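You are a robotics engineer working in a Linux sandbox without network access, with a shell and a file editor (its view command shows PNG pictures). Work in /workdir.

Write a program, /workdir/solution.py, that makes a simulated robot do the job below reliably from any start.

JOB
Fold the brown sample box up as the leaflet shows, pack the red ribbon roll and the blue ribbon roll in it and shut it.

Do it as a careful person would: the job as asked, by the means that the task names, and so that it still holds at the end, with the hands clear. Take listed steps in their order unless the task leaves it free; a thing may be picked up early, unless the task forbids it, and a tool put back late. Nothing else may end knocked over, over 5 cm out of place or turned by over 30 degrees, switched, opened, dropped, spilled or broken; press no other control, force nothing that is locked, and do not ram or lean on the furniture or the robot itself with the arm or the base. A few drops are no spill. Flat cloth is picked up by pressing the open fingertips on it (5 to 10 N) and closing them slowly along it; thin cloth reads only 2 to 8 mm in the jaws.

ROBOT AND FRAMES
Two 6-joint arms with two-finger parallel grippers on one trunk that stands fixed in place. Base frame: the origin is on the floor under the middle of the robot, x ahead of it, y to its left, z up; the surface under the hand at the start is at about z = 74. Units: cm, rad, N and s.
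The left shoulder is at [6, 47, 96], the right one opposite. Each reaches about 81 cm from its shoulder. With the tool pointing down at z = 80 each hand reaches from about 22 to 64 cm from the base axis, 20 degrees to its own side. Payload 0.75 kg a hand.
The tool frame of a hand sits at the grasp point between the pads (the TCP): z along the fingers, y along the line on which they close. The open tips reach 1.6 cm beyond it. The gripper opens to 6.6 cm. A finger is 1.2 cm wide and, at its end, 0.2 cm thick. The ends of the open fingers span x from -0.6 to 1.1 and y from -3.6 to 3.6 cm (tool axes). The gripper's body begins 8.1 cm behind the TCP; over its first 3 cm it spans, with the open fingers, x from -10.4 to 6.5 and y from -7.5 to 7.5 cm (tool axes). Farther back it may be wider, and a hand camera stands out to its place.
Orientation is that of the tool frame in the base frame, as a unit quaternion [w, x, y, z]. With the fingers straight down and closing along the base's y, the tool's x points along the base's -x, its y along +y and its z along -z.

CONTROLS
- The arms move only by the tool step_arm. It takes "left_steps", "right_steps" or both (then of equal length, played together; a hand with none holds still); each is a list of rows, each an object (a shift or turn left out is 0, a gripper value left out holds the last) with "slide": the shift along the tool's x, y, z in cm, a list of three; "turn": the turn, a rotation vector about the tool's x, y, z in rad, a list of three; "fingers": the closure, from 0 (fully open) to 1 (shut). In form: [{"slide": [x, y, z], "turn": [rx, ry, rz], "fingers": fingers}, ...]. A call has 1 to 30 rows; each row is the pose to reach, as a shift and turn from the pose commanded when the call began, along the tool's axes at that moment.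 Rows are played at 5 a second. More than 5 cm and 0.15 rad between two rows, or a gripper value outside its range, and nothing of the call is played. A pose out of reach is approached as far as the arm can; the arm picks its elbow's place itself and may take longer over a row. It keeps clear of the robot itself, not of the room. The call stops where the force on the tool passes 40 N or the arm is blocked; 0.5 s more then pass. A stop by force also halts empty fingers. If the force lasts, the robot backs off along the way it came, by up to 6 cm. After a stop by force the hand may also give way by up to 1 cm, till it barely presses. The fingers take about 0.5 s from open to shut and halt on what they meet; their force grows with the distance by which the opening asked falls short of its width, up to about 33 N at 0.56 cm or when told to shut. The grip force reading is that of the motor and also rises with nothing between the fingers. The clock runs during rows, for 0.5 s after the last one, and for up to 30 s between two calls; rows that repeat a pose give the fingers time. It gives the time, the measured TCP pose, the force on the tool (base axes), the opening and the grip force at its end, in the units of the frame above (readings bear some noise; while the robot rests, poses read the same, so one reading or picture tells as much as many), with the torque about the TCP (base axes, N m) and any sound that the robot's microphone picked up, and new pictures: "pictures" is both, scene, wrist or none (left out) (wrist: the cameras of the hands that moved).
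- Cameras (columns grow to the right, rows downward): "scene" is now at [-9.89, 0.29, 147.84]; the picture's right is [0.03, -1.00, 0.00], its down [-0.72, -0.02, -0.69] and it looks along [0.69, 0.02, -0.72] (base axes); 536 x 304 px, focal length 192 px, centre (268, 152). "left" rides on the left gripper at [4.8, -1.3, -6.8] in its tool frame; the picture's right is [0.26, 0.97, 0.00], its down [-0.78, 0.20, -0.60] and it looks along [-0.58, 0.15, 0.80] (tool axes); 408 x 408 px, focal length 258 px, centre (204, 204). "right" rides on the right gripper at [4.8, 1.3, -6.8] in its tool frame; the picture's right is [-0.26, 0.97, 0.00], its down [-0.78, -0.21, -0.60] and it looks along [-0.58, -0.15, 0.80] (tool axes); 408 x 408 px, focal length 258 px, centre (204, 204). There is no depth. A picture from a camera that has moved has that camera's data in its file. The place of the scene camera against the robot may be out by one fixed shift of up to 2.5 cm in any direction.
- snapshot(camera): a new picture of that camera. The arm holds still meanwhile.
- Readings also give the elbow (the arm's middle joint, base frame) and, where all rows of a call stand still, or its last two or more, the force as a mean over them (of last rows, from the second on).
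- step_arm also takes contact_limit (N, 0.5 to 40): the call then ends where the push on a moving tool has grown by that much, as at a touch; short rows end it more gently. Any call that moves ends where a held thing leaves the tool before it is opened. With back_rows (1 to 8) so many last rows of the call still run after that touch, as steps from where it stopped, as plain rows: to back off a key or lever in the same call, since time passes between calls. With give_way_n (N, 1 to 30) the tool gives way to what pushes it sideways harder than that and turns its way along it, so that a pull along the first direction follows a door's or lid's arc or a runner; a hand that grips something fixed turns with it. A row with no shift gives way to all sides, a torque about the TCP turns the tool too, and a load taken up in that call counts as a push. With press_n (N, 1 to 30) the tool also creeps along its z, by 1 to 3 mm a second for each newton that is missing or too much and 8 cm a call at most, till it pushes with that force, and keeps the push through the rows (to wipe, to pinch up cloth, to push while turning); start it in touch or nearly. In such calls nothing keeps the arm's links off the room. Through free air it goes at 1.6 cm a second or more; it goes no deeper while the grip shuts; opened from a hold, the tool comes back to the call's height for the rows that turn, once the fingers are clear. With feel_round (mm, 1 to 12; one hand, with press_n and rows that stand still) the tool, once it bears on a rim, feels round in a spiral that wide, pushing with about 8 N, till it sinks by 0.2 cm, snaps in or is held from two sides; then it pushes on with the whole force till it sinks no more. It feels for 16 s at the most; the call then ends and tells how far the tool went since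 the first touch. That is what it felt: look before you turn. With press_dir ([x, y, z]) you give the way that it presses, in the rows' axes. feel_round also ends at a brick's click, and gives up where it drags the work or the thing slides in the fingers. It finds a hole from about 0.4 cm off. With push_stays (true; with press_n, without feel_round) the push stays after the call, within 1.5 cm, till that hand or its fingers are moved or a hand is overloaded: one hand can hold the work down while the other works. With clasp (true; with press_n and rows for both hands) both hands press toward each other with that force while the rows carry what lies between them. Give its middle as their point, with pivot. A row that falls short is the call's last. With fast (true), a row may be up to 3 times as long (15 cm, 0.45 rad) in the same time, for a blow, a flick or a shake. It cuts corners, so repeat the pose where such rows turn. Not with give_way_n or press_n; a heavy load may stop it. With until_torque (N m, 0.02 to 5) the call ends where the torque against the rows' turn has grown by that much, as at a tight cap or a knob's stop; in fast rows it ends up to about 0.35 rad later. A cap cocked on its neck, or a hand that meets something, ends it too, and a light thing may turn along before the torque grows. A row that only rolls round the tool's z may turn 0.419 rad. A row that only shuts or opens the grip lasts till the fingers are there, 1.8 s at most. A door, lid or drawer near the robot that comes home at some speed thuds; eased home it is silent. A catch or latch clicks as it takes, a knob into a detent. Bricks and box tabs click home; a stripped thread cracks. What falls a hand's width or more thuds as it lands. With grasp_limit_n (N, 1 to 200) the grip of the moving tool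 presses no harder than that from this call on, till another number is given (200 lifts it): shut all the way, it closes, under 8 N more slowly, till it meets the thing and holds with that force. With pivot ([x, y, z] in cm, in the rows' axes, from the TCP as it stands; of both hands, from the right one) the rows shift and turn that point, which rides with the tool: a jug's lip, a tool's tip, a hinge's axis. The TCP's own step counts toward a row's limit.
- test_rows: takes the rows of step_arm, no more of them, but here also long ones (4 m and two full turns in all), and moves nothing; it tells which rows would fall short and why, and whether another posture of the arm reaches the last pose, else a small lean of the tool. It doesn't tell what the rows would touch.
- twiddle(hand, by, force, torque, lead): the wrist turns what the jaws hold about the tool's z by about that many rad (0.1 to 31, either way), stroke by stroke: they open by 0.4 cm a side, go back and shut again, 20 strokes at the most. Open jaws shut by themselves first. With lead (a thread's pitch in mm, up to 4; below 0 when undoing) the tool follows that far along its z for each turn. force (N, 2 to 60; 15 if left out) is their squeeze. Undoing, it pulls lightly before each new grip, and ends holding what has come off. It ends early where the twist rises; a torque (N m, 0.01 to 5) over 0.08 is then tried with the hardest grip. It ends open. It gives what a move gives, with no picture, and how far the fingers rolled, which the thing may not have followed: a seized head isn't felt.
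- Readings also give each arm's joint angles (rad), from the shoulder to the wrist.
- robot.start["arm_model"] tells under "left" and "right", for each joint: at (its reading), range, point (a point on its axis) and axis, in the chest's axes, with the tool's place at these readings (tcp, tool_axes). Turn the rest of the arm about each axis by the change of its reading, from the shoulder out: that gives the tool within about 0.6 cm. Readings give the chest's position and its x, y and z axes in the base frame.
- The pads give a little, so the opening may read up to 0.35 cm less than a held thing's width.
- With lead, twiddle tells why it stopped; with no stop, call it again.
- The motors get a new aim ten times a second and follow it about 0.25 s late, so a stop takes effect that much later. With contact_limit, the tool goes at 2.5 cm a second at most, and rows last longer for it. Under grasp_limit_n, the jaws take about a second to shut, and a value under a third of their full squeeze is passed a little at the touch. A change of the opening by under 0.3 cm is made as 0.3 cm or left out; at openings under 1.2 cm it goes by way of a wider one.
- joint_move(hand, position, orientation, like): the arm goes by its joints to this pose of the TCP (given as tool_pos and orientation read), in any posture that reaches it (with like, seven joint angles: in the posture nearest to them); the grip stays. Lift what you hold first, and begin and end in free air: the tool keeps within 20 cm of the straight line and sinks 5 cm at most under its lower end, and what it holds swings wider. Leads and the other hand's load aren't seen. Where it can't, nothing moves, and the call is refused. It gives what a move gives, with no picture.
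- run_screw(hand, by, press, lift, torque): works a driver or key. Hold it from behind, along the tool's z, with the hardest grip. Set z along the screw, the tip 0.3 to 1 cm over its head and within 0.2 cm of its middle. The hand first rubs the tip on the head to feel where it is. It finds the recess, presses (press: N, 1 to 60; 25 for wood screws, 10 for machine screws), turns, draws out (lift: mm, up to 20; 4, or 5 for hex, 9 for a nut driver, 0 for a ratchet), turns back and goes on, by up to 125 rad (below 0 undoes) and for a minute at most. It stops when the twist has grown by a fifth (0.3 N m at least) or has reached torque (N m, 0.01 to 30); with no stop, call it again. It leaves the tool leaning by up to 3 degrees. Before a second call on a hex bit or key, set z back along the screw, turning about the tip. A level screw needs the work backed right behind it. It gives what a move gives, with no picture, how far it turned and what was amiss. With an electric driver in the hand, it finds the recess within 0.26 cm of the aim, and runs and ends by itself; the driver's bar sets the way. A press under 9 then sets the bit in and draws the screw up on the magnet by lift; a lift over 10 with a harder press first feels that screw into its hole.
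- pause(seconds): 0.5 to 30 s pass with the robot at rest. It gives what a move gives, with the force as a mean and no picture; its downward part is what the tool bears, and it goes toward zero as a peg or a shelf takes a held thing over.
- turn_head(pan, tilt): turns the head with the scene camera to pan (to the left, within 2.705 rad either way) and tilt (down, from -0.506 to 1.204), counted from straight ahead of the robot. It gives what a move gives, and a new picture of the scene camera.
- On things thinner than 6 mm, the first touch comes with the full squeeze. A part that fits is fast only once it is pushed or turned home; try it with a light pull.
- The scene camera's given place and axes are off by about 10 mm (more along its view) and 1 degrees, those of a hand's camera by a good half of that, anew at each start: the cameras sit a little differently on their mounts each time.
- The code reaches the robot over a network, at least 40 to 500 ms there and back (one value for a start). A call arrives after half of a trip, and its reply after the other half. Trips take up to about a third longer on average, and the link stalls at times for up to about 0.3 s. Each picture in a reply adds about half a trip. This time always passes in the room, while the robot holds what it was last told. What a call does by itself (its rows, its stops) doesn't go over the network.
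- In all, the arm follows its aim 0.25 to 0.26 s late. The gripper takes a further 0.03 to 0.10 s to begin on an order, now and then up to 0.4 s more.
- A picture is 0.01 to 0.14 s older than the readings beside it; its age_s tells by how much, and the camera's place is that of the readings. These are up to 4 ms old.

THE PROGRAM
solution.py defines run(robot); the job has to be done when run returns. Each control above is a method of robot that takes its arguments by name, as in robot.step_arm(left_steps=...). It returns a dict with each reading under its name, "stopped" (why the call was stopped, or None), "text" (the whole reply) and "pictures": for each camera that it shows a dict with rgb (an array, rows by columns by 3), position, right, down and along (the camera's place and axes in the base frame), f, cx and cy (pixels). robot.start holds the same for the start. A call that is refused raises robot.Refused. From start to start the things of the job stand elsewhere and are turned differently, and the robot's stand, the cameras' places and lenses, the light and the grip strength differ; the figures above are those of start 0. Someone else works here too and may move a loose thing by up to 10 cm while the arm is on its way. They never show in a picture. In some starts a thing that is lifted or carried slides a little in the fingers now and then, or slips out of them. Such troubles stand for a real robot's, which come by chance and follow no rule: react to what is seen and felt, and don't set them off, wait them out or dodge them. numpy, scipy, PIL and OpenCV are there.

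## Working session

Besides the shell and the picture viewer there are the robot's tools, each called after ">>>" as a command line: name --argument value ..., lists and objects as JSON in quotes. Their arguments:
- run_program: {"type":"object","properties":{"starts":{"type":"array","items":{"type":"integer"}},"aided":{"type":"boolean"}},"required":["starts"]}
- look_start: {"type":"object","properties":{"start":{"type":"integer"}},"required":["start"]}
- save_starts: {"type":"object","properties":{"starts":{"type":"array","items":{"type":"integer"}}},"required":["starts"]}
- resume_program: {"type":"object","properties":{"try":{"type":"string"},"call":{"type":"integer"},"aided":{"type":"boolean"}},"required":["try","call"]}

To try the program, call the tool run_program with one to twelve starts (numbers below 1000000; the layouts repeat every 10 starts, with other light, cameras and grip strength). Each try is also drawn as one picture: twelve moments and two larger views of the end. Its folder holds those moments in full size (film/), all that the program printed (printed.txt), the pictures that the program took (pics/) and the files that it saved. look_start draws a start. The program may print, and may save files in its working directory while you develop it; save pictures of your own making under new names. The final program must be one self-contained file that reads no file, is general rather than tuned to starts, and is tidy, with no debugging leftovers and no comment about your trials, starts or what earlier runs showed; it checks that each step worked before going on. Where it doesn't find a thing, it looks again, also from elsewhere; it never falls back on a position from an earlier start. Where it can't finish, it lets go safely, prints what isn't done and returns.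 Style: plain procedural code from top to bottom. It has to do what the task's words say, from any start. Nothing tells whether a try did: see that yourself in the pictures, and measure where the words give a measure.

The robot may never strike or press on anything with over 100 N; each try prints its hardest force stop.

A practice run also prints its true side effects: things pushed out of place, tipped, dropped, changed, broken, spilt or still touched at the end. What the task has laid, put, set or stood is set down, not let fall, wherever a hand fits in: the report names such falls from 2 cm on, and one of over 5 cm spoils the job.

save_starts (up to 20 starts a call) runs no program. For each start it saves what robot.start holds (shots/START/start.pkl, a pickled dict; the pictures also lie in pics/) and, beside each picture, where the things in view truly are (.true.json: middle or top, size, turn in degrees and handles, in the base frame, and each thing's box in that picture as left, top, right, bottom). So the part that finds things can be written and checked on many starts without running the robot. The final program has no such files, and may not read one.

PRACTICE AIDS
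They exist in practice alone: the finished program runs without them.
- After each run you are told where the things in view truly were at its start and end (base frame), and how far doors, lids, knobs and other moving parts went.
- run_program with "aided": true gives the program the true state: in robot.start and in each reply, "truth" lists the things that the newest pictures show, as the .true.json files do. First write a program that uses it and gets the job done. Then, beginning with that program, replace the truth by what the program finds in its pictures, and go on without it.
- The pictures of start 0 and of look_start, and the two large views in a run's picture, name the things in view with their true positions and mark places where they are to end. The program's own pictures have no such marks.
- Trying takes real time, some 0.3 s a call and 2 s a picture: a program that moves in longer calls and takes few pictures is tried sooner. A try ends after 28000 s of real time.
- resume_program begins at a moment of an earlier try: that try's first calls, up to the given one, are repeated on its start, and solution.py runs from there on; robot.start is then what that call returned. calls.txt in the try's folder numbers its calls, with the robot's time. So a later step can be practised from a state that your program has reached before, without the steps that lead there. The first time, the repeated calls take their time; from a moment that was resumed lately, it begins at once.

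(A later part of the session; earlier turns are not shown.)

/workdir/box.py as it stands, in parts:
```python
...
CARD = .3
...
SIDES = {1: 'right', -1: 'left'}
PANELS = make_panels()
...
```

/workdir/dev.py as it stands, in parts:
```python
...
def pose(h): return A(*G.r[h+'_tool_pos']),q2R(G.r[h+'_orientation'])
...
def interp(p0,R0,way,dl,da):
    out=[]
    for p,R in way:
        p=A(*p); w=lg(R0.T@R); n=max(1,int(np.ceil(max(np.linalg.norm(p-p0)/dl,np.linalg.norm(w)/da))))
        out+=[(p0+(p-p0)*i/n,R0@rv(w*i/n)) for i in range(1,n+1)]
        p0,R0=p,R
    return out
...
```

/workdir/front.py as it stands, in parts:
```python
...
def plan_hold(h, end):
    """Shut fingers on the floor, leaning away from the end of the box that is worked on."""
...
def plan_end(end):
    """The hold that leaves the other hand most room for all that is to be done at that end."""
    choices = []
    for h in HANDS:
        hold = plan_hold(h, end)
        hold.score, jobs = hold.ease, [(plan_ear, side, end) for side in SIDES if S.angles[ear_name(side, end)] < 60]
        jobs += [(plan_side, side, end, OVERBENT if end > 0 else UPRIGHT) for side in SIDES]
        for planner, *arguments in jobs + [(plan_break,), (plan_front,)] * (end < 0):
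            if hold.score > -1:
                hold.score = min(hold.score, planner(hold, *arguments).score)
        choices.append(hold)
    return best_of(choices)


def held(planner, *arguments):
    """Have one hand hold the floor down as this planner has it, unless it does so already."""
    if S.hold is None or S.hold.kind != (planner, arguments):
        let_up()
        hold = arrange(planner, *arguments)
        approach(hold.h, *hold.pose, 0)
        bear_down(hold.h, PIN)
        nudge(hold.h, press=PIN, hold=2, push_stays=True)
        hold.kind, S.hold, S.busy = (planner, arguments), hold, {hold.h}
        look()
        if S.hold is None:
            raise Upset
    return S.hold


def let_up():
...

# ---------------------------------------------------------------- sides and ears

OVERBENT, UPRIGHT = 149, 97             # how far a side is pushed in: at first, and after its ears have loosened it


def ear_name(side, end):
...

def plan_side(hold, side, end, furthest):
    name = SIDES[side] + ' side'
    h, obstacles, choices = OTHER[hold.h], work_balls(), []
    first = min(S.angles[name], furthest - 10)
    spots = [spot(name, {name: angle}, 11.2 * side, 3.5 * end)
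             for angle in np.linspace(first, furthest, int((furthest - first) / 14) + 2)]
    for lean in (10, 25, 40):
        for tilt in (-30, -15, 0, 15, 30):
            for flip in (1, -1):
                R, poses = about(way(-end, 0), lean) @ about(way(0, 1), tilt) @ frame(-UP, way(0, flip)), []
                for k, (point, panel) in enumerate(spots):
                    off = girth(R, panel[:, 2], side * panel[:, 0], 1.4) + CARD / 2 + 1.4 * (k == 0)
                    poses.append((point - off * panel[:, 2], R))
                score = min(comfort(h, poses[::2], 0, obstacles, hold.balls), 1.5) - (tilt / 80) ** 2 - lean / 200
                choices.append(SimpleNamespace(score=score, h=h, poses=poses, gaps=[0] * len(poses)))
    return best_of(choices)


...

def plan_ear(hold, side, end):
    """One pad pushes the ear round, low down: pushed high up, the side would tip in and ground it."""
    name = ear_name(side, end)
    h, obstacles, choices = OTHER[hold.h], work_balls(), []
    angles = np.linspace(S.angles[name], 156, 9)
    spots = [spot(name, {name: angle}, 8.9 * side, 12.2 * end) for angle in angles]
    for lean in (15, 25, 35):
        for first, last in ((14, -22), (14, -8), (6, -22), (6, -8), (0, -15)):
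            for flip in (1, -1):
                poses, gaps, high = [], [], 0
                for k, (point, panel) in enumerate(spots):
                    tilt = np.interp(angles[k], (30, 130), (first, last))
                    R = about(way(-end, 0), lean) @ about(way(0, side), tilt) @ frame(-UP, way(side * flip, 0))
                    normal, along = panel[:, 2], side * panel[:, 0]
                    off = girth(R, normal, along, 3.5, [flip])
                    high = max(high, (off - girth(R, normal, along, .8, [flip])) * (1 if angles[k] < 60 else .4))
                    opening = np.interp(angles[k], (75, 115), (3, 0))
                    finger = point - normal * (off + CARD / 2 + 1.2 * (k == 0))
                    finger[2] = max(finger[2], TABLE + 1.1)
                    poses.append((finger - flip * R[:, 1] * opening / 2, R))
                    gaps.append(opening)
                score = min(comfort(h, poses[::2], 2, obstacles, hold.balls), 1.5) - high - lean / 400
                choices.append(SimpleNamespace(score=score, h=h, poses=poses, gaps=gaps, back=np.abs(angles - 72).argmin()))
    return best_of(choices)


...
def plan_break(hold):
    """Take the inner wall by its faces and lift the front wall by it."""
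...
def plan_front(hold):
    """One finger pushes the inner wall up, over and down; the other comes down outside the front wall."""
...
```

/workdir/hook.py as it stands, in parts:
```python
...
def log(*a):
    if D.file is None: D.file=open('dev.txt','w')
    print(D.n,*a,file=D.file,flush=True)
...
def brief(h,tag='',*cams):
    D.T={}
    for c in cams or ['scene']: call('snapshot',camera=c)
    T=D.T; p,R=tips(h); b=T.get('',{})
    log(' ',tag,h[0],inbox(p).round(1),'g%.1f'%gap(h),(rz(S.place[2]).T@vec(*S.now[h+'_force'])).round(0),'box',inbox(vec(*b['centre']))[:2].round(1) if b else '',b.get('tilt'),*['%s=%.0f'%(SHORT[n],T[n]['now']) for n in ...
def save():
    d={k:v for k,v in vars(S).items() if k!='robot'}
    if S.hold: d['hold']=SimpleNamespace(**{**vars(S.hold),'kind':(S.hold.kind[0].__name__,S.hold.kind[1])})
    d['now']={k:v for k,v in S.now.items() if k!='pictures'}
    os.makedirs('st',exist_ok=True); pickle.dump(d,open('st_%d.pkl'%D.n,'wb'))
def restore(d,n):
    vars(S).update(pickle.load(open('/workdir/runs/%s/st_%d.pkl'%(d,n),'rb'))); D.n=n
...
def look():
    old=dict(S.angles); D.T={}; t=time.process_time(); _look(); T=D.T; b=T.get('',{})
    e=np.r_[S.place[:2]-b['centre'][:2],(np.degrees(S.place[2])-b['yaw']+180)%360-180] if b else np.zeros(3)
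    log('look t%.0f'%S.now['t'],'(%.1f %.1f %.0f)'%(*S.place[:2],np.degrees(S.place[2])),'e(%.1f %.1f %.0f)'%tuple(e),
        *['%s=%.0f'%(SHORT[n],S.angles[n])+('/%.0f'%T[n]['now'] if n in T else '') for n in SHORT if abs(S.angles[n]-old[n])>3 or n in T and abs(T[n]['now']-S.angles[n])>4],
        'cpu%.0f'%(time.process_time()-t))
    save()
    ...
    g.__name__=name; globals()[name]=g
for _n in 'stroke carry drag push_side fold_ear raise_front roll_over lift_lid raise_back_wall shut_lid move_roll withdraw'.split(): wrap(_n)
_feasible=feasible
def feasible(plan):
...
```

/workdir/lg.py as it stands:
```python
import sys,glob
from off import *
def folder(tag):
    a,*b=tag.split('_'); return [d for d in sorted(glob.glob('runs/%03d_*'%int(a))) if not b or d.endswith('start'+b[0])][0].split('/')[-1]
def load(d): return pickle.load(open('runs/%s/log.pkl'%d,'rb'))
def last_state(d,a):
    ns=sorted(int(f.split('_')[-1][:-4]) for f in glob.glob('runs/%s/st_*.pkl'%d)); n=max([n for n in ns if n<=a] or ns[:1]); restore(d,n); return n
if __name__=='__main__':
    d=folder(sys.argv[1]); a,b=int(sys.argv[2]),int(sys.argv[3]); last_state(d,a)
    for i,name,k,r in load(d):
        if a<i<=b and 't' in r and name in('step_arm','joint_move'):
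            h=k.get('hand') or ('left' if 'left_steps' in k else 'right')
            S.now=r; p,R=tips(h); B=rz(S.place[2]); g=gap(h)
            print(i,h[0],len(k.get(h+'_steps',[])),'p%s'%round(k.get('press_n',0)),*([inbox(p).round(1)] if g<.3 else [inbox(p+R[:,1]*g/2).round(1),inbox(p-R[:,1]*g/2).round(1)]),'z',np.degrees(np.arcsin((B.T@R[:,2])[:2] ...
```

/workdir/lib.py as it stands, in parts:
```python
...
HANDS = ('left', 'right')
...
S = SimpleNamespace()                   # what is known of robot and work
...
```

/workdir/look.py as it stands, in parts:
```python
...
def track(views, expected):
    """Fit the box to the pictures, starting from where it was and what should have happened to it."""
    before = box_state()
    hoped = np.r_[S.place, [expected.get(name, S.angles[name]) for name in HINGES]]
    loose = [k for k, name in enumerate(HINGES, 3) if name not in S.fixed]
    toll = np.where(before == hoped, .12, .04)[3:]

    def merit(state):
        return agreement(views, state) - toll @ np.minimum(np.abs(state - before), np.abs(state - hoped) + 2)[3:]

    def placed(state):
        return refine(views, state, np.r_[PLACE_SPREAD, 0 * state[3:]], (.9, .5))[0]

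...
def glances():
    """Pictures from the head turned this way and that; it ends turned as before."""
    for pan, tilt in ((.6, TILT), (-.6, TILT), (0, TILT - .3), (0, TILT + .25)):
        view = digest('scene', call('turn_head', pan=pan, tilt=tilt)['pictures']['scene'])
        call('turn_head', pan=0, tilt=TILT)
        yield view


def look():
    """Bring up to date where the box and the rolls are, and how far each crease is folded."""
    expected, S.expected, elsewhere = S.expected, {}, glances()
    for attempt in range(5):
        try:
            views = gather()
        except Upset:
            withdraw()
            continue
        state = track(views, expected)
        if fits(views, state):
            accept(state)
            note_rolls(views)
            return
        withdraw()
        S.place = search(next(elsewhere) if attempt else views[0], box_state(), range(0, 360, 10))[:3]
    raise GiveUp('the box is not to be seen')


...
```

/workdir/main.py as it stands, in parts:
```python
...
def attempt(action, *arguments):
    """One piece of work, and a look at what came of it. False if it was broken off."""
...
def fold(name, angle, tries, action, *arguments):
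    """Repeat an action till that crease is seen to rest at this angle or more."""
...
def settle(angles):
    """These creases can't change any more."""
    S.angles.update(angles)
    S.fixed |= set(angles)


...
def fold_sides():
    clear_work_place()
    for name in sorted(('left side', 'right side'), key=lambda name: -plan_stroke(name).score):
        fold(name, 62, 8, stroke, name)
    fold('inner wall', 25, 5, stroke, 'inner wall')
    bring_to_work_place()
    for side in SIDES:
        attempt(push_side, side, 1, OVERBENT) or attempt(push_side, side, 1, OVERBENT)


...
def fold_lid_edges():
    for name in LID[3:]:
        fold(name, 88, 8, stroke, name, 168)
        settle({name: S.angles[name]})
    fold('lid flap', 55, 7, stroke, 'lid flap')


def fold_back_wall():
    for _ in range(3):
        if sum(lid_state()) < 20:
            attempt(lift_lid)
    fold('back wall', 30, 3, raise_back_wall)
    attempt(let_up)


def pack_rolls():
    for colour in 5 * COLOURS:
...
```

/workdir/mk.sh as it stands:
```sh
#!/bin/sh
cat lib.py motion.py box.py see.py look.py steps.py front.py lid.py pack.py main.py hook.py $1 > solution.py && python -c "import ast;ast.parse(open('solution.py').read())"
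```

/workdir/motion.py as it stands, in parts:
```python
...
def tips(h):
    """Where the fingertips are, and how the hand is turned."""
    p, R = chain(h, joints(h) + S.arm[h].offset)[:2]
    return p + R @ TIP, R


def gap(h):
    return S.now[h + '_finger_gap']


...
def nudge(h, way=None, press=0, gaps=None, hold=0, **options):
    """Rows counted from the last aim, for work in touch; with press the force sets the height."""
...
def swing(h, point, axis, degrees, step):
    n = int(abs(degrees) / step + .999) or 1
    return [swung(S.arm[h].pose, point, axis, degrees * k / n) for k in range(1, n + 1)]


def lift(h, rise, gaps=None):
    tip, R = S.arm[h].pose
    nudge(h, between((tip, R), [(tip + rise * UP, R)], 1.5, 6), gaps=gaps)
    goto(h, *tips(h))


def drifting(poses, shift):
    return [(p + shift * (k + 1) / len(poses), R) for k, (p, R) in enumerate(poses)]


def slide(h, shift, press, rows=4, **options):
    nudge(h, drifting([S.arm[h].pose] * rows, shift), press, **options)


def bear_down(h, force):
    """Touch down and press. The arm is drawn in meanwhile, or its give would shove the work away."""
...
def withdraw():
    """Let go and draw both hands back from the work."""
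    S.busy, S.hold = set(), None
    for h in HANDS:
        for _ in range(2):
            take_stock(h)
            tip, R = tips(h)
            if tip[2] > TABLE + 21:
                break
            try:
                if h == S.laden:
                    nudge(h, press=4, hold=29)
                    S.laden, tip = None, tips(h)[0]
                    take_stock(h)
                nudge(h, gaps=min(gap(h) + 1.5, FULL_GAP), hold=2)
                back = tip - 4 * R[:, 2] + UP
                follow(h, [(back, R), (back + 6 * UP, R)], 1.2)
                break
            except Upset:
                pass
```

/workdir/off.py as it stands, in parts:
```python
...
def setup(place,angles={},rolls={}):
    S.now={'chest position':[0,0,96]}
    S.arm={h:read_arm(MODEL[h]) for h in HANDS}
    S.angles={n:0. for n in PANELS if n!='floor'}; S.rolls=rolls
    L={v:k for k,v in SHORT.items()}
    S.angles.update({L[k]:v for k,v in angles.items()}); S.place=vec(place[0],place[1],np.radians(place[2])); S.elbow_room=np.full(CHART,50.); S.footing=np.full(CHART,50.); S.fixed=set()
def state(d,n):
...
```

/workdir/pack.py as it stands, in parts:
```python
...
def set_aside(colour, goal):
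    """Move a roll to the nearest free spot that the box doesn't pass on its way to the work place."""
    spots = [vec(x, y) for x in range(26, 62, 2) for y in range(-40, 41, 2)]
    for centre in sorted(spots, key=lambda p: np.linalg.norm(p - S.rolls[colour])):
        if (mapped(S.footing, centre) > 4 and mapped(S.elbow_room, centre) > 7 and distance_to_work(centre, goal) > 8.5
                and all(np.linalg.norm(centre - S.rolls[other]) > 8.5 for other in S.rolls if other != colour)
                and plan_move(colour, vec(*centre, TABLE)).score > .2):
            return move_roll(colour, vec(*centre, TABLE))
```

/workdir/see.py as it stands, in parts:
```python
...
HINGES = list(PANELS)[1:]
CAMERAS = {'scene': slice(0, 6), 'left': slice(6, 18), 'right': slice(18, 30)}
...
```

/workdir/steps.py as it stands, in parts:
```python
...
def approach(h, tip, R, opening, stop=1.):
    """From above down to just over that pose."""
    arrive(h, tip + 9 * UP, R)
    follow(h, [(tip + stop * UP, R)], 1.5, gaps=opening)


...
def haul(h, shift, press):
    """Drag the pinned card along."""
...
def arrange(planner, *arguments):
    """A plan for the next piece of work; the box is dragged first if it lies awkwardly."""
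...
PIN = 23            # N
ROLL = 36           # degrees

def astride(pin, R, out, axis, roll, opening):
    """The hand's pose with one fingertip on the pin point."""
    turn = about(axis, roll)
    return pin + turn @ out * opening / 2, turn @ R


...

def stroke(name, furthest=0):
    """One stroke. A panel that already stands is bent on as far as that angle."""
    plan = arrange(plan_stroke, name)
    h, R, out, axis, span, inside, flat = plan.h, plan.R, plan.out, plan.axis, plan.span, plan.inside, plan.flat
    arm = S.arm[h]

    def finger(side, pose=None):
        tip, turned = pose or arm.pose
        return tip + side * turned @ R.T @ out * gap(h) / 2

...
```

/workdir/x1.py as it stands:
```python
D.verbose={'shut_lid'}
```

```bash
cd /workdir && python - <<'E'
def sub(f,a,b,n=1):
    s=open(f).read(); assert s.count(a)>=1,(f,a); open(f,'w').write(s.replace(a,b) if n==0 else s.replace(a,b,n))
s=open('steps.py').read()
s=s[:s.index('def stroke(name')]+'''def finger(plan, side, pose):
    """The outer (+1) or the inner (-1) fingertip."""
    return pose[0] + side * pose[1] @ plan.R.T @ plan.out * gap(plan.h) / 2


def rolled(plan, pose):
    return np.degrees(np.arcsin((pose[1] @ plan.R.T @ plan.out)[2] / np.cross(plan.axis, plan.out)[2]))


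def trace(plan, path, press, hold=0, **options):
    """Keep the pinning fingertip still through these rolls and openings."""
    aim = S.arm[plan.h].pose
    pin, lead = finger(plan, -1, aim), rolled(plan, aim) - rolled(plan, tips(plan.h))
    poses = [astride(pin, plan.R, plan.out, plan.axis, roll + lead, opening) for roll, opening in path]
    nudge(plan.h, poses, press, [opening for _, opening in path], hold, **options)


def stroke(name):
    plan = arrange(plan_stroke, name)
    h, out, axis, arm = plan.h, plan.out, plan.axis, S.arm[plan.h]
    approach(h, *astride(plan.pin, plan.R, out, axis, -5 if plan.flat else 1, plan.span), plan.span)
    S.expected = {name: np.interp(S.angles[name], (0, 20, 29), (18, 30, 73))}
    bear_down(h, PIN)
    if plan.flat:
        first = S.now[h + '_moment'] @ axis
        for _ in range(10):
            nudge(h, swing(h, finger(plan, 1, arm.pose), axis, .6, 1), PIN, hold=1)
            if S.now[h + '_moment'] @ axis < first - .04 * PIN:
                break
    landed = finger(plan, -1, tips(h))
    slide(h, -(.4 if plan.flat else 1.4) * out, PIN, gaps=.62 * plan.inside, hold=3, grasp_limit_n=SQUEEZE)
    start = finger(plan, -1, tips(h))
    for _ in range(7):
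        slide(h, -.8 * out, PIN, 3, hold=1)
        if (start - finger(plan, -1, tips(h))) @ out > .3:
            break
    for _ in range(5):
        step = min(13, ROLL - rolled(plan, tips(h)))
        if step < 2 or plan.flat and gap(h) < plan.width - 1.5:
            break
        nudge(h, drifting(swing(h, finger(plan, -1, arm.pose), axis, step, 1.5 if plan.flat else 2.5), -.045 * step * out), PIN)
    nudge(h, press=PIN, hold=10)
    slide(h, 1.5 * out, 7, hold=1)
    trace(plan, np.linspace((rolled(plan, tips(h)), gap(h)), (3, plan.span), 17)[1:], 7)
    haul(h, out * ((landed - finger(plan, -1, tips(h))) @ out), 7)
    lift(h, 9)


def bend(name, furthest):
    """Bend a standing panel on to that angle: first the outer pad takes its edge, then the fingertip its face."""
    plan = arrange(plan_stroke, name)
    h, first = plan.h, min(S.angles[name], furthest - 10)
    approach(h, *astride(plan.pin, plan.R, plan.out, plan.axis, 1, plan.span), plan.span)
    ears = {ear: -10. for ear in HINGES if PANELS[ear].parent == name and abs(S.angles[ear]) < 30}
    S.expected = {name: max(.64 * (furthest - 12), 84), **ears}
    bear_down(h, 15)
    inside = plan.inside + (plan.pin - finger(plan, -1, tips(h))) @ plan.out
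    path, radius = [], inside * np.sin(np.radians(ROLL))
    for angle in np.linspace(first, furthest, int((furthest - first) / 4) + 2):
        a, t = np.radians((angle, np.interp(angle, (first, 90 + ROLL), (2, ROLL))))
        if angle < 90 + ROLL:
            opening = inside * np.cos(t) + plan.width * np.cos(a - t) + CARD / 2
        else:
            across = inside + radius * np.cos(a) + CARD / 2 * np.sin(a)
            rise = radius * np.sin(a) - CARD / 2 * (1 + np.cos(a))
            t, opening = np.arctan2(rise, across), np.hypot(rise, across)
        path.append((np.degrees(t), min(opening - .15, plan.span)))
    trace(plan, path, PIN, 8, grasp_limit_n=25)
    trace(plan, path[::-2] + [(2, plan.span)], 8)
    lift(h, 9)
'''
s=s.replace('''ROLL = 36 ''','''SQUEEZE = 17        # N
ROLL = 36 ''')
open('steps.py','w').write(s)
s=open('front.py').read()
a=s.index('def plan_side('); b=s.index('def plan_ear(')
s=s[:a]+s[b:]
s=s.replace('''# ---------------------------------------------------------------- sides and ears

OVERBENT, UPRIGHT = 149, 97             # how far a side is pushed in: at first, and after its ears have loosened it

''','''# ---------------------------------------------------------------- the ears
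''')
s=s.replace('''        jobs += [(plan_side, side, end, OVERBENT if end > 0 else UPRIGHT) for side in SIDES]
''','')
s=s.replace('''        let_up()
        hold = arrange''','''        if S.hold:
            let_up()
            look()
        hold = arrange''')
open('front.py','w').write(s)
sub('main.py','''        fold(name, 62, 8, stroke, name)
''','''        fold(name, 55, 10, stroke, name)
        attempt(bend, name, 149)
        fold(name, 77, 2, bend, name, 152)
''')
sub('main.py','''    for side in SIDES:
        attempt(push_side, side, 1, OVERBENT) or attempt(push_side, side, 1, OVERBENT)
''','')
sub('main.py',"fold('inner wall', 25, 5,","fold('inner wall', 23, 8,")
sub('main.py','''        for side in SIDES:
            attempt(push_side, side, -1, UPRIGHT)
''','''        attempt(let_up)
        for name in ('left side', 'right side'):
            attempt(bend, name, 96)
''')
sub('main.py','''        fold(name, 88, 8, stroke, name, 168)
''','''        fold(name, 55, 10, stroke, name)
        fold(name, 88, 3, bend, name, 168)
''')
sub('main.py',"fold('lid flap', 55, 7,","fold('lid flap', 55, 10,")
sub('main.py','''    S.fixed |= set(angles)''','''    S.loose -= set(angles)''')
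sub('main.py','S.fixed','S.loose')
sub('look.py','''if name not in S.fixed]''','''if name in S.loose]''')
sub('look.py','''    expected, S.expected, elsewhere = S.expected, {}, glances()
''','''    expected, S.expected, elsewhere = S.expected, {}, glances()
    S.loose |= set(expected)
''')
sub('motion.py','''    S.busy, S.hold = set(), None
    for h in HANDS:
        for _ in range(2):
''','''    S.busy, S.hold = set(), None
    for h in HANDS:
        for _ in range(2):
''')
sub('hook.py',"carry drag push_side fold_ear","bend carry drag fold_ear")
sub('hook.py',"_feasible=feasible","""_refine=refine
def refine(*a,**k):
    r=_refine(*a,**k)
    if len(a)>4: log('calibrated miss %.2f'%r[1],*[np.degrees(S.errors[CAMERAS[h]][6:]).round(1) for h in HANDS])
    return r
_moved=box_moved
def box_moved():
    r=_moved()
    if r: log('BOX MOVED')
    return r
_trace=trace
def trace(plan,path,press,hold=0,**k):
    _trace(plan,path,press,hold,**k)
    if hold: brief(plan.h,'bent: want %s got %.0f'%(np.round(path[-1],1),rolled(plan,tips(plan.h))))
_feasible=feasible""")
sub('pack.py',".score > .2):",".score > .05):")
E
sed -i 's/S.fixed=set()/S.loose=set()/' off.py; ./mk.sh x1.py; (python mock.py 0 1 2 3 4 & python mock.py 5 6 7 8 9; wait) 2>&1 | tail -30
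cat > o7.py <<'E'
from lg import *
for pl in ((40,0,180),(38,-2,180),(40,-8,180)):
    setup(pl,dict(LS=84,RS=84,IW=32,LBE=82,RBE=82)); h=plan_hold('right',-1)
    f=plan_front(h); print(pl,'%.1f'%h.ease,['%.1f'%plan_ear(h,s,-1).score for s in SIDES],'%.1f %.1f %.1f'%(plan_break(h).score,f.score,f.seat.score))
L=load('068_start6')
print([(i,k.get('hand',k.get('camera'))) for i,n,k,r in L if n=='snapshot' and i<112 and k['camera']=='scene'])
print([(i,t['centre'],t['yaw']) for i,n,k,r in L if i<140 and n=='snapshot' and k['camera']=='scene' for t in r.get('truth',[]) if t['name']=='brown sample box'])
E
python o7.py
```

```text
Traceback (most recent call last):
  File "/workdir/mock.py", line 40, in <module>
    for step in STEPS[1:]: step(); log('==',step.__name__,S.place.round(1))
                           ~~~~^^
  File "<string>", line 1882, in fold_sides
  File "<string>", line 1836, in attempt
  File "<string>", line 2017, in g
  File "<string>", line 1290, in bend
  File "<string>", line 2037, in trace
  File "<string>", line 1993, in brief
  File "<string>", line 1978, in call
  File "<string>", line 173, in call
AttributeError: 'Mock' object has no attribute 'snapshot'
Traceback (most recent call last):
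  File "/workdir/mock.py", line 40, in <module>
    for step in STEPS[1:]: step(); log('==',step.__name__,S.place.round(1))
                           ~~~~^^
  File "<string>", line 1882, in fold_sides
  File "<string>", line 1836, in attempt
  File "<string>", line 2017, in g
  File "<string>", line 1290, in bend
  File "<string>", line 2037, in trace
  File "<string>", line 1993, in brief
  File "<string>", line 1978, in call
  File "<string>", line 173, in call
AttributeError: 'Mock' object has no attribute 'snapshot'
(40, 0, 180) 1.2 ['1.4', '1.4'] 1.5 0.6 1.3
(38, -2, 180) 1.2 ['1.2', '1.4'] 1.5 0.6 1.3
(40, -8, 180) 1.1 ['1.2', '1.4'] 1.5 0.0 1.3
[(5, 'scene'), (30, 'scene'), (53, 'scene'), (55, 'scene'), (80, 'scene'), (103, 'scene'), (105, 'scene'), (109, 'scene')]
[(5, [41.6, -20.1, 74.1], 130.0), (30, [41.6, -20.1, 74.1], 130.0), (53, [41.1, -19.3, 74.2], 133.0), (55, [41.1, -19.3, 74.2], 133.0), (80, [41.1, -19.3, 74.2], 133.0), (103, [41.1, -19.3, 74.2], 133.0), (105, [41.1, -19.3, 74.2], 133.0), (109, [41.1, -19.3, 74.2], 133.0), (113, [41.1, -19.3, 74.2], 133.0), (133, [41.1, -19.3, 74.2], 133.0), (137, [41.1, -19.3, 74.2], 133.0)]
```

```bash
cd /workdir && ls && cat mk.sh && wc -l lib.py motion.py box.py see.py look.py steps.py front.py lid.py pack.py main.py hook.py && cat lib.py
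```

```text
an.py
ba.py
box.py
cal.py
cs.py
dev.py
dev.txt
e1.py
e2.py
e3.py
e4.py
e5.py
e6.py
e7.py
fing.py
front.py
hook.py
k1.py
lg.py
lg2.py
lib.py
lid.py
look.py
main.py
mk.sh
mock.py
mont.py
motion.py
o1.py
o2.py
o3.py
o4.py
o5.py
o6.py
o7.py
off.py
old
pack.py
pics
runs
see.py
shots
sol_study.py
solution.py
st1.txt
st2.txt
start0
steps.py
study.py
t1.py
top.py
top2.py
top3.py
tpl.pkl
tru.py
v
v1.py
v2.py
v3.py
v4.py
v5.py
v6.py
v7.py
v8.py
vw.py
x1.py
x2.py
x3.py
x4.py
x5.py
x6.py
x7.py
#!/bin/sh
cat lib.py motion.py box.py see.py look.py steps.py front.py lid.py pack.py main.py hook.py $1 > solution.py && python -c "import ast;ast.parse(open('solution.py').read())"
  167 lib.py
  180 motion.py
  101 box.py
  278 see.py
  301 look.py
  265 steps.py
  250 front.py
  196 lid.py
   90 pack.py
  136 main.py
   97 hook.py
 2061 total
import re
from types import SimpleNamespace

import cv2
import numpy as np
from scipy.spatial.transform import Rotation

HANDS = ('left', 'right')
OTHER = {'left': 'right', 'right': 'left'}
MIRROR = {'left': -1, 'right': 1}
TABLE = 74.0
DECK = 18., 83.                         # front and top of the robot's own deck
CHART = 90, 140                         # extent of the maps of the table
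UP = np.array([0., 0., 1.])
TIP = np.array([.39, 0., 1.6])          # midway between the fingertips, tool frame
FULL_GAP = 6.6
SAG = np.radians([.3, .16, .17, .3, .3, 0])         # give of each joint per N m
DRAG = np.radians([.22, .75, .55, .3, .3, .35])     # lag of each joint from friction
S = SimpleNamespace()                   # what is known of robot and work


class GiveUp(Exception):
    """The job can't be finished."""


class Upset(Exception):
    """A piece of work has to be broken off: a thing was moved, a place is out of reach, or a force stopped the hand."""


# ---------------------------------------------------------------- geometry

def vec(*a):
    return np.array(a, float)


def unit(v):
    return v / np.linalg.norm(v)


def rot(v):
    return cv2.Rodrigues(np.asarray(v, float))[0]


def rotvec(R):
    return Rotation.from_matrix(R).as_rotvec()


def about(axis, degrees):
    return rot(np.asarray(axis, float) * np.radians(degrees))


def rz(a):
    c, s = np.cos(a), np.sin(a)
    return np.array([[c, -s, 0], [s, c, 0], [0, 0, 1]])


def ry(a):
    c, s = np.cos(a), np.sin(a)
    return np.array([[c, 0, s], [0, 1, 0], [-s, 0, c]])


def frame(z, y):
    """Tool orientation with the fingers along z, closing along y."""
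    z = unit(np.asarray(z, float))
    y = unit(y - z * (y @ z))
    return np.array([np.cross(y, z), y, z]).T


# ---------------------------------------------------------------- arm model

def read_arm(model):
    point, at = np.array(model['point']), model['at']
    upper, fore = point[3] - point[1], point[5] - point[3]
    radial = np.cross(model['axis'][1], UP)
    return SimpleNamespace(
        shoulder=point[1] + np.round(S.now['chest position']),
        upper=np.linalg.norm(upper), fore=np.linalg.norm(fore),
        hand=np.linalg.norm(model['tcp'] - point[5]),
        bend=np.arctan2(upper @ radial, upper[2]) - at[1],
        limits=np.delete(model['range'], 2, 0), offset=np.zeros(6), gap=FULL_GAP)


def chain(h, q):
    """TCP, orientation, and a point on each joint's axis with that axis."""
    arm, s = S.arm[h], MIRROR[h]
    waist = rz(s * q[0])
    fore = waist @ ry(q[1] + q[2])
    rolled = fore @ rz(s * q[3])
    R = rolled @ ry(q[4]) @ rz(s * q[5])
    elbow = arm.shoulder + arm.upper * (waist @ ry(q[1] + arm.bend))[:, 2]
    wrist = elbow + arm.fore * fore[:, 2]
    points = np.array([arm.shoulder, arm.shoulder, elbow, wrist, wrist, wrist])
    axes = np.array([s * UP, waist[:, 1], waist[:, 1], s * fore[:, 2], rolled[:, 1], s * R[:, 2]])
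    return wrist + arm.hand * R[:, 2], R, points, axes


def solve(h, tip, R):
    """Joint angles that put the fingertips there, or None if too far."""
    arm, s = S.arm[h], MIRROR[h]
    w = tip - R @ TIP - arm.hand * R[:, 2] - arm.shoulder
    d = np.linalg.norm(w)
    if not 8 < d < arm.upper + arm.fore:
        return None
    azimuth, line = np.arctan2(w[1], w[0]), np.arccos(w[2] / d)
    a1 = line - np.arccos((d * d + arm.upper ** 2 - arm.fore ** 2) / (2 * d * arm.upper))
    a2 = line + np.arccos((d * d + arm.fore ** 2 - arm.upper ** 2) / (2 * d * arm.fore))
    m = (rz(azimuth) @ ry(a2)).T @ R
    return vec(s * azimuth, a1 - arm.bend, a2 - a1 + arm.bend, s * np.arctan2(m[1, 2], m[0, 2]),
               np.arccos(np.clip(m[2, 2], -1, 1)), s * np.arctan2(m[2, 1], -m[2, 0]))


def ease(h, q):
    """How far (rad) the posture is from a joint's end, a stretched elbow or a straight wrist."""
    if q is None:
        return -1.
    low, high = S.arm[h].limits.T
    return min((q - low).min(), (high - q).min(), (q[2] - .3) / 2, q[4] - .2)


def weight_torque(h, q):
    p, R, points, axes = chain(h, q)
    masses = ((.8, .3 * points[1] + .7 * points[2], 1), (.32, .75 * points[2] + .25 * points[3], 2),
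              (.41, .22 * points[2] + .78 * points[3], 3), (.12, points[4], 4),
              (.55, p - 11 * R[:, 2] - 1.5 * R[:, 0], 5))
    torque = np.zeros(6)
    for mass, centre, last in masses:
        moment = np.cross(centre - points[:last + 1], -.0981 * mass * UP)
        torque[:last + 1] += (moment * axes[:last + 1]).sum(1)
    return torque


def hand_balls(gap):
    """The hand as balls (x, y, z, radius) in the tool frame."""
    balls = [(0, y, -9.8, 1.9) for y in (-6, -4, -2, 0, 2, 4, 6)]
    balls += [(0, 0, z, 3.3) for z in (-13, -16.5, -20)]
    balls += [(-4.5, 0, -12, 2.6), (-7.7, 0, -11, 3), (2.5, 0, -9.5, 2.2), (4.8, 0, -8.2, 2.5)]
    for s in (-1, 1):
        balls += [(x, s * (gap / 2 + y), z, r) for x, y, z, r in
                  ((.3, .5, -.2, 1), (.15, .8, -2, 1.55), (-.8, 1.3, -4.2, 1.6), (.8, 1.3, -4.2, 1.6),
                   (-1.4, 1.7, -6.8, 1.9), (1.1, 1.7, -6.8, 1.9))]
    return np.array(balls, float)


def arm_balls(h, q, gap):
    p, R, points, _ = chain(h, q)
    hand = hand_balls(gap)
    hand[:, :3] = hand[:, :3] @ R.T + p
    fore = [(*(points[3] + k * (points[2] - points[3])), 3) for k in (.15, .3, .45, .6)]
    return np.vstack([hand, fore])


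def ball_gap(a, b):
    return (np.linalg.norm(a[:, None, :3] - b[None, :, :3], axis=2) - a[:, None, 3] - b[None, :, 3]).min()


def mapped(chart, points):
    """A map of the table, one cell to the cm, read at these points."""
    cells = np.clip(np.round(np.atleast_2d(points)[:, :2]) + (0, CHART[1] // 2), 0, np.subtract(CHART, 1)).astype(int)
    return chart[cells[:, 0], cells[:, 1]]


def room_gap(balls):
    """Clearance of a hand, fingers aside, from the table, the robot's deck and what stands behind the work."""
    body = balls[balls[:, 3] > 1.85]
    deck = np.hypot(np.maximum(body[:, 0] - DECK[0], 0), np.maximum(body[:, 2] - DECK[1], 0))
    behind = mapped(S.elbow_room, body) + (body[:, 2] - TABLE) / 3
    return (np.min([body[:, 2] - TABLE, deck, behind], 0) - body[:, 3]).min()
```

```bash
cd /workdir && cat motion.py box.py
```

```text
# ---------------------------------------------------------------- moving

def call(name, **arguments):
    reply = getattr(S.robot, name)(**arguments)
    if 't' in reply:
        S.now = reply
    S.clicks += str(reply.get('heard')).count('click')
    return reply


def joints(h):
    return np.delete(S.now[h + '_joint angles'], 2)


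def tips(h):
    """Where the fingertips are, and how the hand is turned."""
    p, R = chain(h, joints(h) + S.arm[h].offset)[:2]
    return p + R @ TIP, R


def gap(h):
    return S.now[h + '_finger_gap']


def take_stock(h):
    """Start afresh from the measured pose."""
    arm = S.arm[h]
    arm.q, arm.lag, arm.pose = joints(h), np.zeros(6), tips(h)
    arm.sent, arm.lead = chain(h, arm.q)[:2], np.zeros(3)


def command(h, tip, R):
    """The pose to ask for so that the soft arm gets its fingertips there."""
    arm = S.arm[h]
    q = solve(h, tip, R)
    if q is None:
        raise Upset
    q = q - arm.offset
    arm.lag = np.clip(arm.lag + (q - arm.q) / .002, -1, 1)
    arm.q, arm.pose = q, (tip, R)
    return chain(h, q - SAG * weight_torque(h, q) + DRAG * arm.lag)[:2]


def goto(h, tip, R):
    """A move by the joints through free air."""
    arm = S.arm[h]
    first, sent = joints(h), command(h, tip, R)
    arm.lead = np.zeros(3)
    try:
        reply = call('joint_move', hand=h, position=sent[0].tolist(), like=np.insert(arm.q, 2, 0).tolist(),
                     orientation=np.roll(Rotation.from_matrix(sent[1]).as_quat(), 1).tolist())
    except S.robot.Refused:
        steps = np.linspace(first, arm.q, int(np.abs(arm.q - first).max() / .1) + 2)[1:-1]
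        play(h, between(arm.sent, [chain(h, q)[:2] for q in steps] + [sent], 4, 8), None, 1)
        return
    arm.sent = sent
    if reply['stopped']:
        take_stock(h)
        raise Upset


def between(start, way, step, degrees):
    poses, (p0, R0) = [], start
    for p, R in way:
        turn = rotvec(R0.T @ R)
        n = int(max(np.linalg.norm(p - p0) / step, np.degrees(np.linalg.norm(turn)) / degrees) + .999) or 1
        poses += [(p0 + (p - p0) * k / n, R0 @ rot(turn * k / n)) for k in range(1, n + 1)]
        p0, R0 = p, R
    return poses


def play(h, poses, gaps, hold, press=0, **options):
    """Send commanded poses as rows."""
    arm = S.arm[h]
    gaps = np.broadcast_to(arm.gap if gaps is None else gaps, len(poses))
    rows = list(zip(poses, gaps))
    rows += rows[-1:] * hold
    while rows:
        (p0, R0), part = arm.sent, rows[:30]
        steps = [{'slide': (R0.T @ (p - p0)).tolist(), 'turn': rotvec(R0.T @ R).tolist(),
                  'fingers': float(np.clip(1 - g / FULL_GAP, 0, 1))} for (p, R), g in part]
        if press:
            options.update(press_n=float(press), press_dir=(tips(h)[1].T @ -UP).tolist())
        stopped = call('step_arm', **{h + '_steps': steps}, **options)['stopped'] or ''
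        row = re.search(r'row (\d+)', stopped)
        done = min(max(int(row[1]), 1), len(part)) if row else len(part)
        arm.sent, arm.gap = part[done - 1]
        rows = rows[done:]
        if stopped and 'left the tool' not in stopped:
            take_stock(h)
            raise Upset


def follow(h, way, step=3., degrees=6., gaps=None, hold=0, **options):
    """Take the fingertips through these poses."""
    poses = [command(h, *pose) for pose in between(S.arm[h].pose, way, step, degrees)]
    play(h, poses, gaps, hold, **options)


def nudge(h, way=None, press=0, gaps=None, hold=0, **options):
    """Rows counted from the last aim, for work in touch; with press the force sets the height."""
    arm = S.arm[h]
    (tip0, R0), (p0, sent) = arm.pose, arm.sent
    way = way or [arm.pose]
    poses = [(p0 + sent @ R0.T @ (tip - tip0 - (R - R0) @ TIP), sent @ R0.T @ R) for tip, R in way]
    arm.pose = way[-1]
    play(h, poses, gaps, hold, press, **options)


def swung(pose, point, axis, degrees):
    turn = about(axis, degrees)
    return point + turn @ (pose[0] - point), turn @ pose[1]


def swing(h, point, axis, degrees, step):
    n = int(abs(degrees) / step + .999) or 1
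    return [swung(S.arm[h].pose, point, axis, degrees * k / n) for k in range(1, n + 1)]


def lift(h, rise, gaps=None):
    tip, R = S.arm[h].pose
    nudge(h, between((tip, R), [(tip + rise * UP, R)], 1.5, 6), gaps=gaps)
    goto(h, *tips(h))


def drifting(poses, shift):
    return [(p + shift * (k + 1) / len(poses), R) for k, (p, R) in enumerate(poses)]


def slide(h, shift, press, rows=4, **options):
    nudge(h, drifting([S.arm[h].pose] * rows, shift), press, **options)


def bear_down(h, force):
    """Touch down and press. The arm is drawn in meanwhile, or its give would shove the work away."""
    home = unit((S.arm[h].shoulder - tips(h)[0]) * (1, 1, 0))
    nudge(h, press=6, hold=7)
    steps = int((force - 6) / 9 + .999)
    for k in range(1, steps + 1):
        slide(h, home * .05 * (force - 6) / steps, 6 + (force - 6) * k / steps, 3, hold=1)


def strive(h, tip, R, opening=0., tries=1, most=4., **options):
    """Move against a resistance: the aim is led on by as much as the soft arm stays behind.
    Returns how far short the fingertips end."""
    arm = S.arm[h]
    for _ in range(tries):
        part = between(arm.pose, [(tip + arm.lead, R)], .6, 4)
        gaps = np.linspace(arm.gap, opening, len(part) + 1)[1:]
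        play(h, [command(h, *pose) for pose in part], gaps, 0, **options)
        short = tip - tips(h)[0]
        arm.lead = arm.lead + short - np.clip(short, -.25, .25)
        arm.lead *= most / max(most, np.linalg.norm(arm.lead))
        if np.linalg.norm(short) < .5:
            break
    return np.linalg.norm(short)


def withdraw():
    """Let go and draw both hands back from the work."""
    S.busy, S.hold = set(), None
    for h in HANDS:
        for _ in range(2):
            take_stock(h)
            tip, R = tips(h)
            if tip[2] > TABLE + 21:
                break
            try:
                if h == S.laden:
                    nudge(h, press=4, hold=29)
                    S.laden, tip = None, tips(h)[0]
                    take_stock(h)
                nudge(h, gaps=min(gap(h) + 1.5, FULL_GAP), hold=2)
                back = tip - 4 * R[:, 2] + UP
                follow(h, [(back, R), (back + 6 * UP, R)], 1.2)
                break
            except Upset:
                pass


# ---------------------------------------------------------------- the box

def mirrored(half):
    return half + [(-x, y) for x, y in half[::-1]]


def make_panels():
    """The blank: x across, y towards the lid. Each panel has a parent, a point on its crease,
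    the way it sticks out from there, and an outline."""
    panels = {
        'floor': (None, (0, 0), (0, 0), mirrored([(7.6, -8.15), (7.6, 8.15)])),
        'front wall': ('floor', (0, -8.15), (0, -1), mirrored([(7.7, -13.1), (7.7, -8.15)])),
        'wall top': ('front wall', (0, -13.1), (0, -1), mirrored([(7.45, -13.75), (7.45, -13.1)])),
        'inner wall': ('wall top', (0, -13.75), (0, -1), mirrored([(7.1, -18.5), (7.39, -13.75)])),
        'back wall': ('floor', (0, 8.15), (0, 1), mirrored([(7.7, 8.15), (7.7, 13.05)])),
        'lid': ('back wall', (0, 13.05), (0, 1), mirrored([(7.3, 13.05), (7.3, 28.3)])),
        'lid flap': ('lid', (0, 28.3), (0, 1), mirrored([(6.82, 28.3), (5.55, 32.69)]))}
    for name, s in (('right', 1), ('left', -1)):
        side = name + ' side'
        for key, parent, crease, out, outline in (
                (side, 'floor', (7.6, 0), (1, 0), [(7.6, -7.85), (12.6, -7.85), (12.6, 7.85), (7.6, 7.85)]),
                (name + ' front ear', side, (10.15, -7.85), (0, -1),
                 [(7.9, -13.83), (11.41, -13.83), (12.4, -11.83), (12.4, -7.85), (7.9, -7.85)]),
                (name + ' back ear', side, (10.15, 7.85), (0, 1),
                 [(7.9, 7.85), (12.4, 7.85), (12.4, 11.58), (11.41, 13.58), (7.9, 13.58)]),
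                (name + ' lid wing', 'lid', (7.3, 22.3), (1, 0),
                 [(7.3, 13.6), (8.2, 14.1), (9, 14.68), (10, 15.9), (11.32, 18.31), (11.32, 26.3), (7.3, 27.9)])):
            panels[key] = (parent, (s * crease[0], crease[1]), (s * out[0], out[1]),
                           [(s * x, y) for x, y in outline][::s])
    for name, (parent, crease, out, outline) in panels.items():
        crease, out = vec(*crease, CARD / 2), vec(*out, 0)
        outline = np.array([(x, y, CARD / 2) for x, y in outline])
        panels[name] = SimpleNamespace(parent=parent, crease=crease, out=out, axis=np.cross(out, UP),
                                       outline=outline, width=((outline - crease) @ out).max())
    return panels


CARD = .3
ROLL_WIDTH, ROLL_HEIGHT = 5.6, 1.9
COLOURS = 'red', 'blue'
SIDES = {1: 'right', -1: 'left'}
PANELS = make_panels()


def panel_frames(place, angles):
    """Turn and shift that take each panel from the flat blank to where it is."""
    frames = {'floor': (rz(place[2]), vec(place[0], place[1], TABLE))}
    for name, panel in PANELS.items():
        if panel.parent:
            R, p = frames[panel.parent]
            fold = about(panel.axis, angles[name])
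            frames[name] = R @ fold, p + R @ (panel.crease - fold @ panel.crease)
    return frames


def at(x, y, z=0.):
    """A point given in the box's own axes."""
    return rz(S.place[2]) @ vec(x, y, z) + vec(S.place[0], S.place[1], TABLE)


def way(x, y, z=0.):
    return rz(S.place[2]) @ vec(x, y, z)


def crease_of(name):
    """Middle of a panel's crease, its outward way when unfolded, and its axis."""
    panel = PANELS[name]
    R, p = panel_frames(S.place, S.angles)[panel.parent]
    return p + R @ panel.crease, R @ panel.out, R @ panel.axis


def work_balls(without=()):
    """Raised card edges and loose rolls, as balls."""
    points = []
    for name, (R, p) in panel_frames(S.place, S.angles).items():
        if name not in without:
            corners = PANELS[name].outline @ R.T + p
            for a, b in zip(corners, np.roll(corners, 1, 0)):
                points += list(np.linspace(a, b, int(np.linalg.norm(b - a) / 2) + 2))
    balls = [(*p, .2) for p in points if p[2] > TABLE + .8]
    return np.array(balls + [(*p, TABLE, 3.2) for p in S.rolls.values()] + [(0, 0, 0, 0)])


def comfort(h, poses, opening, obstacles, other=None):
    """The least margin (cm, or tenths of a rad) along these poses."""
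    least, last = 9., None
    for pose in poses:
        q = solve(h, *pose)
        least = min(least, 10 * ease(h, q))
        if least < 0:
            return least
        if last is not None and np.abs(q - last).max() > 1.6:
            return -1.
        last = q
        balls = arm_balls(h, q, opening)
        least = min(least, room_gap(balls), ball_gap(balls[balls[:, 3] > 1.85], obstacles))
        if other is not None:
            least = min(least, ball_gap(balls, other) - 1)
    return least
```

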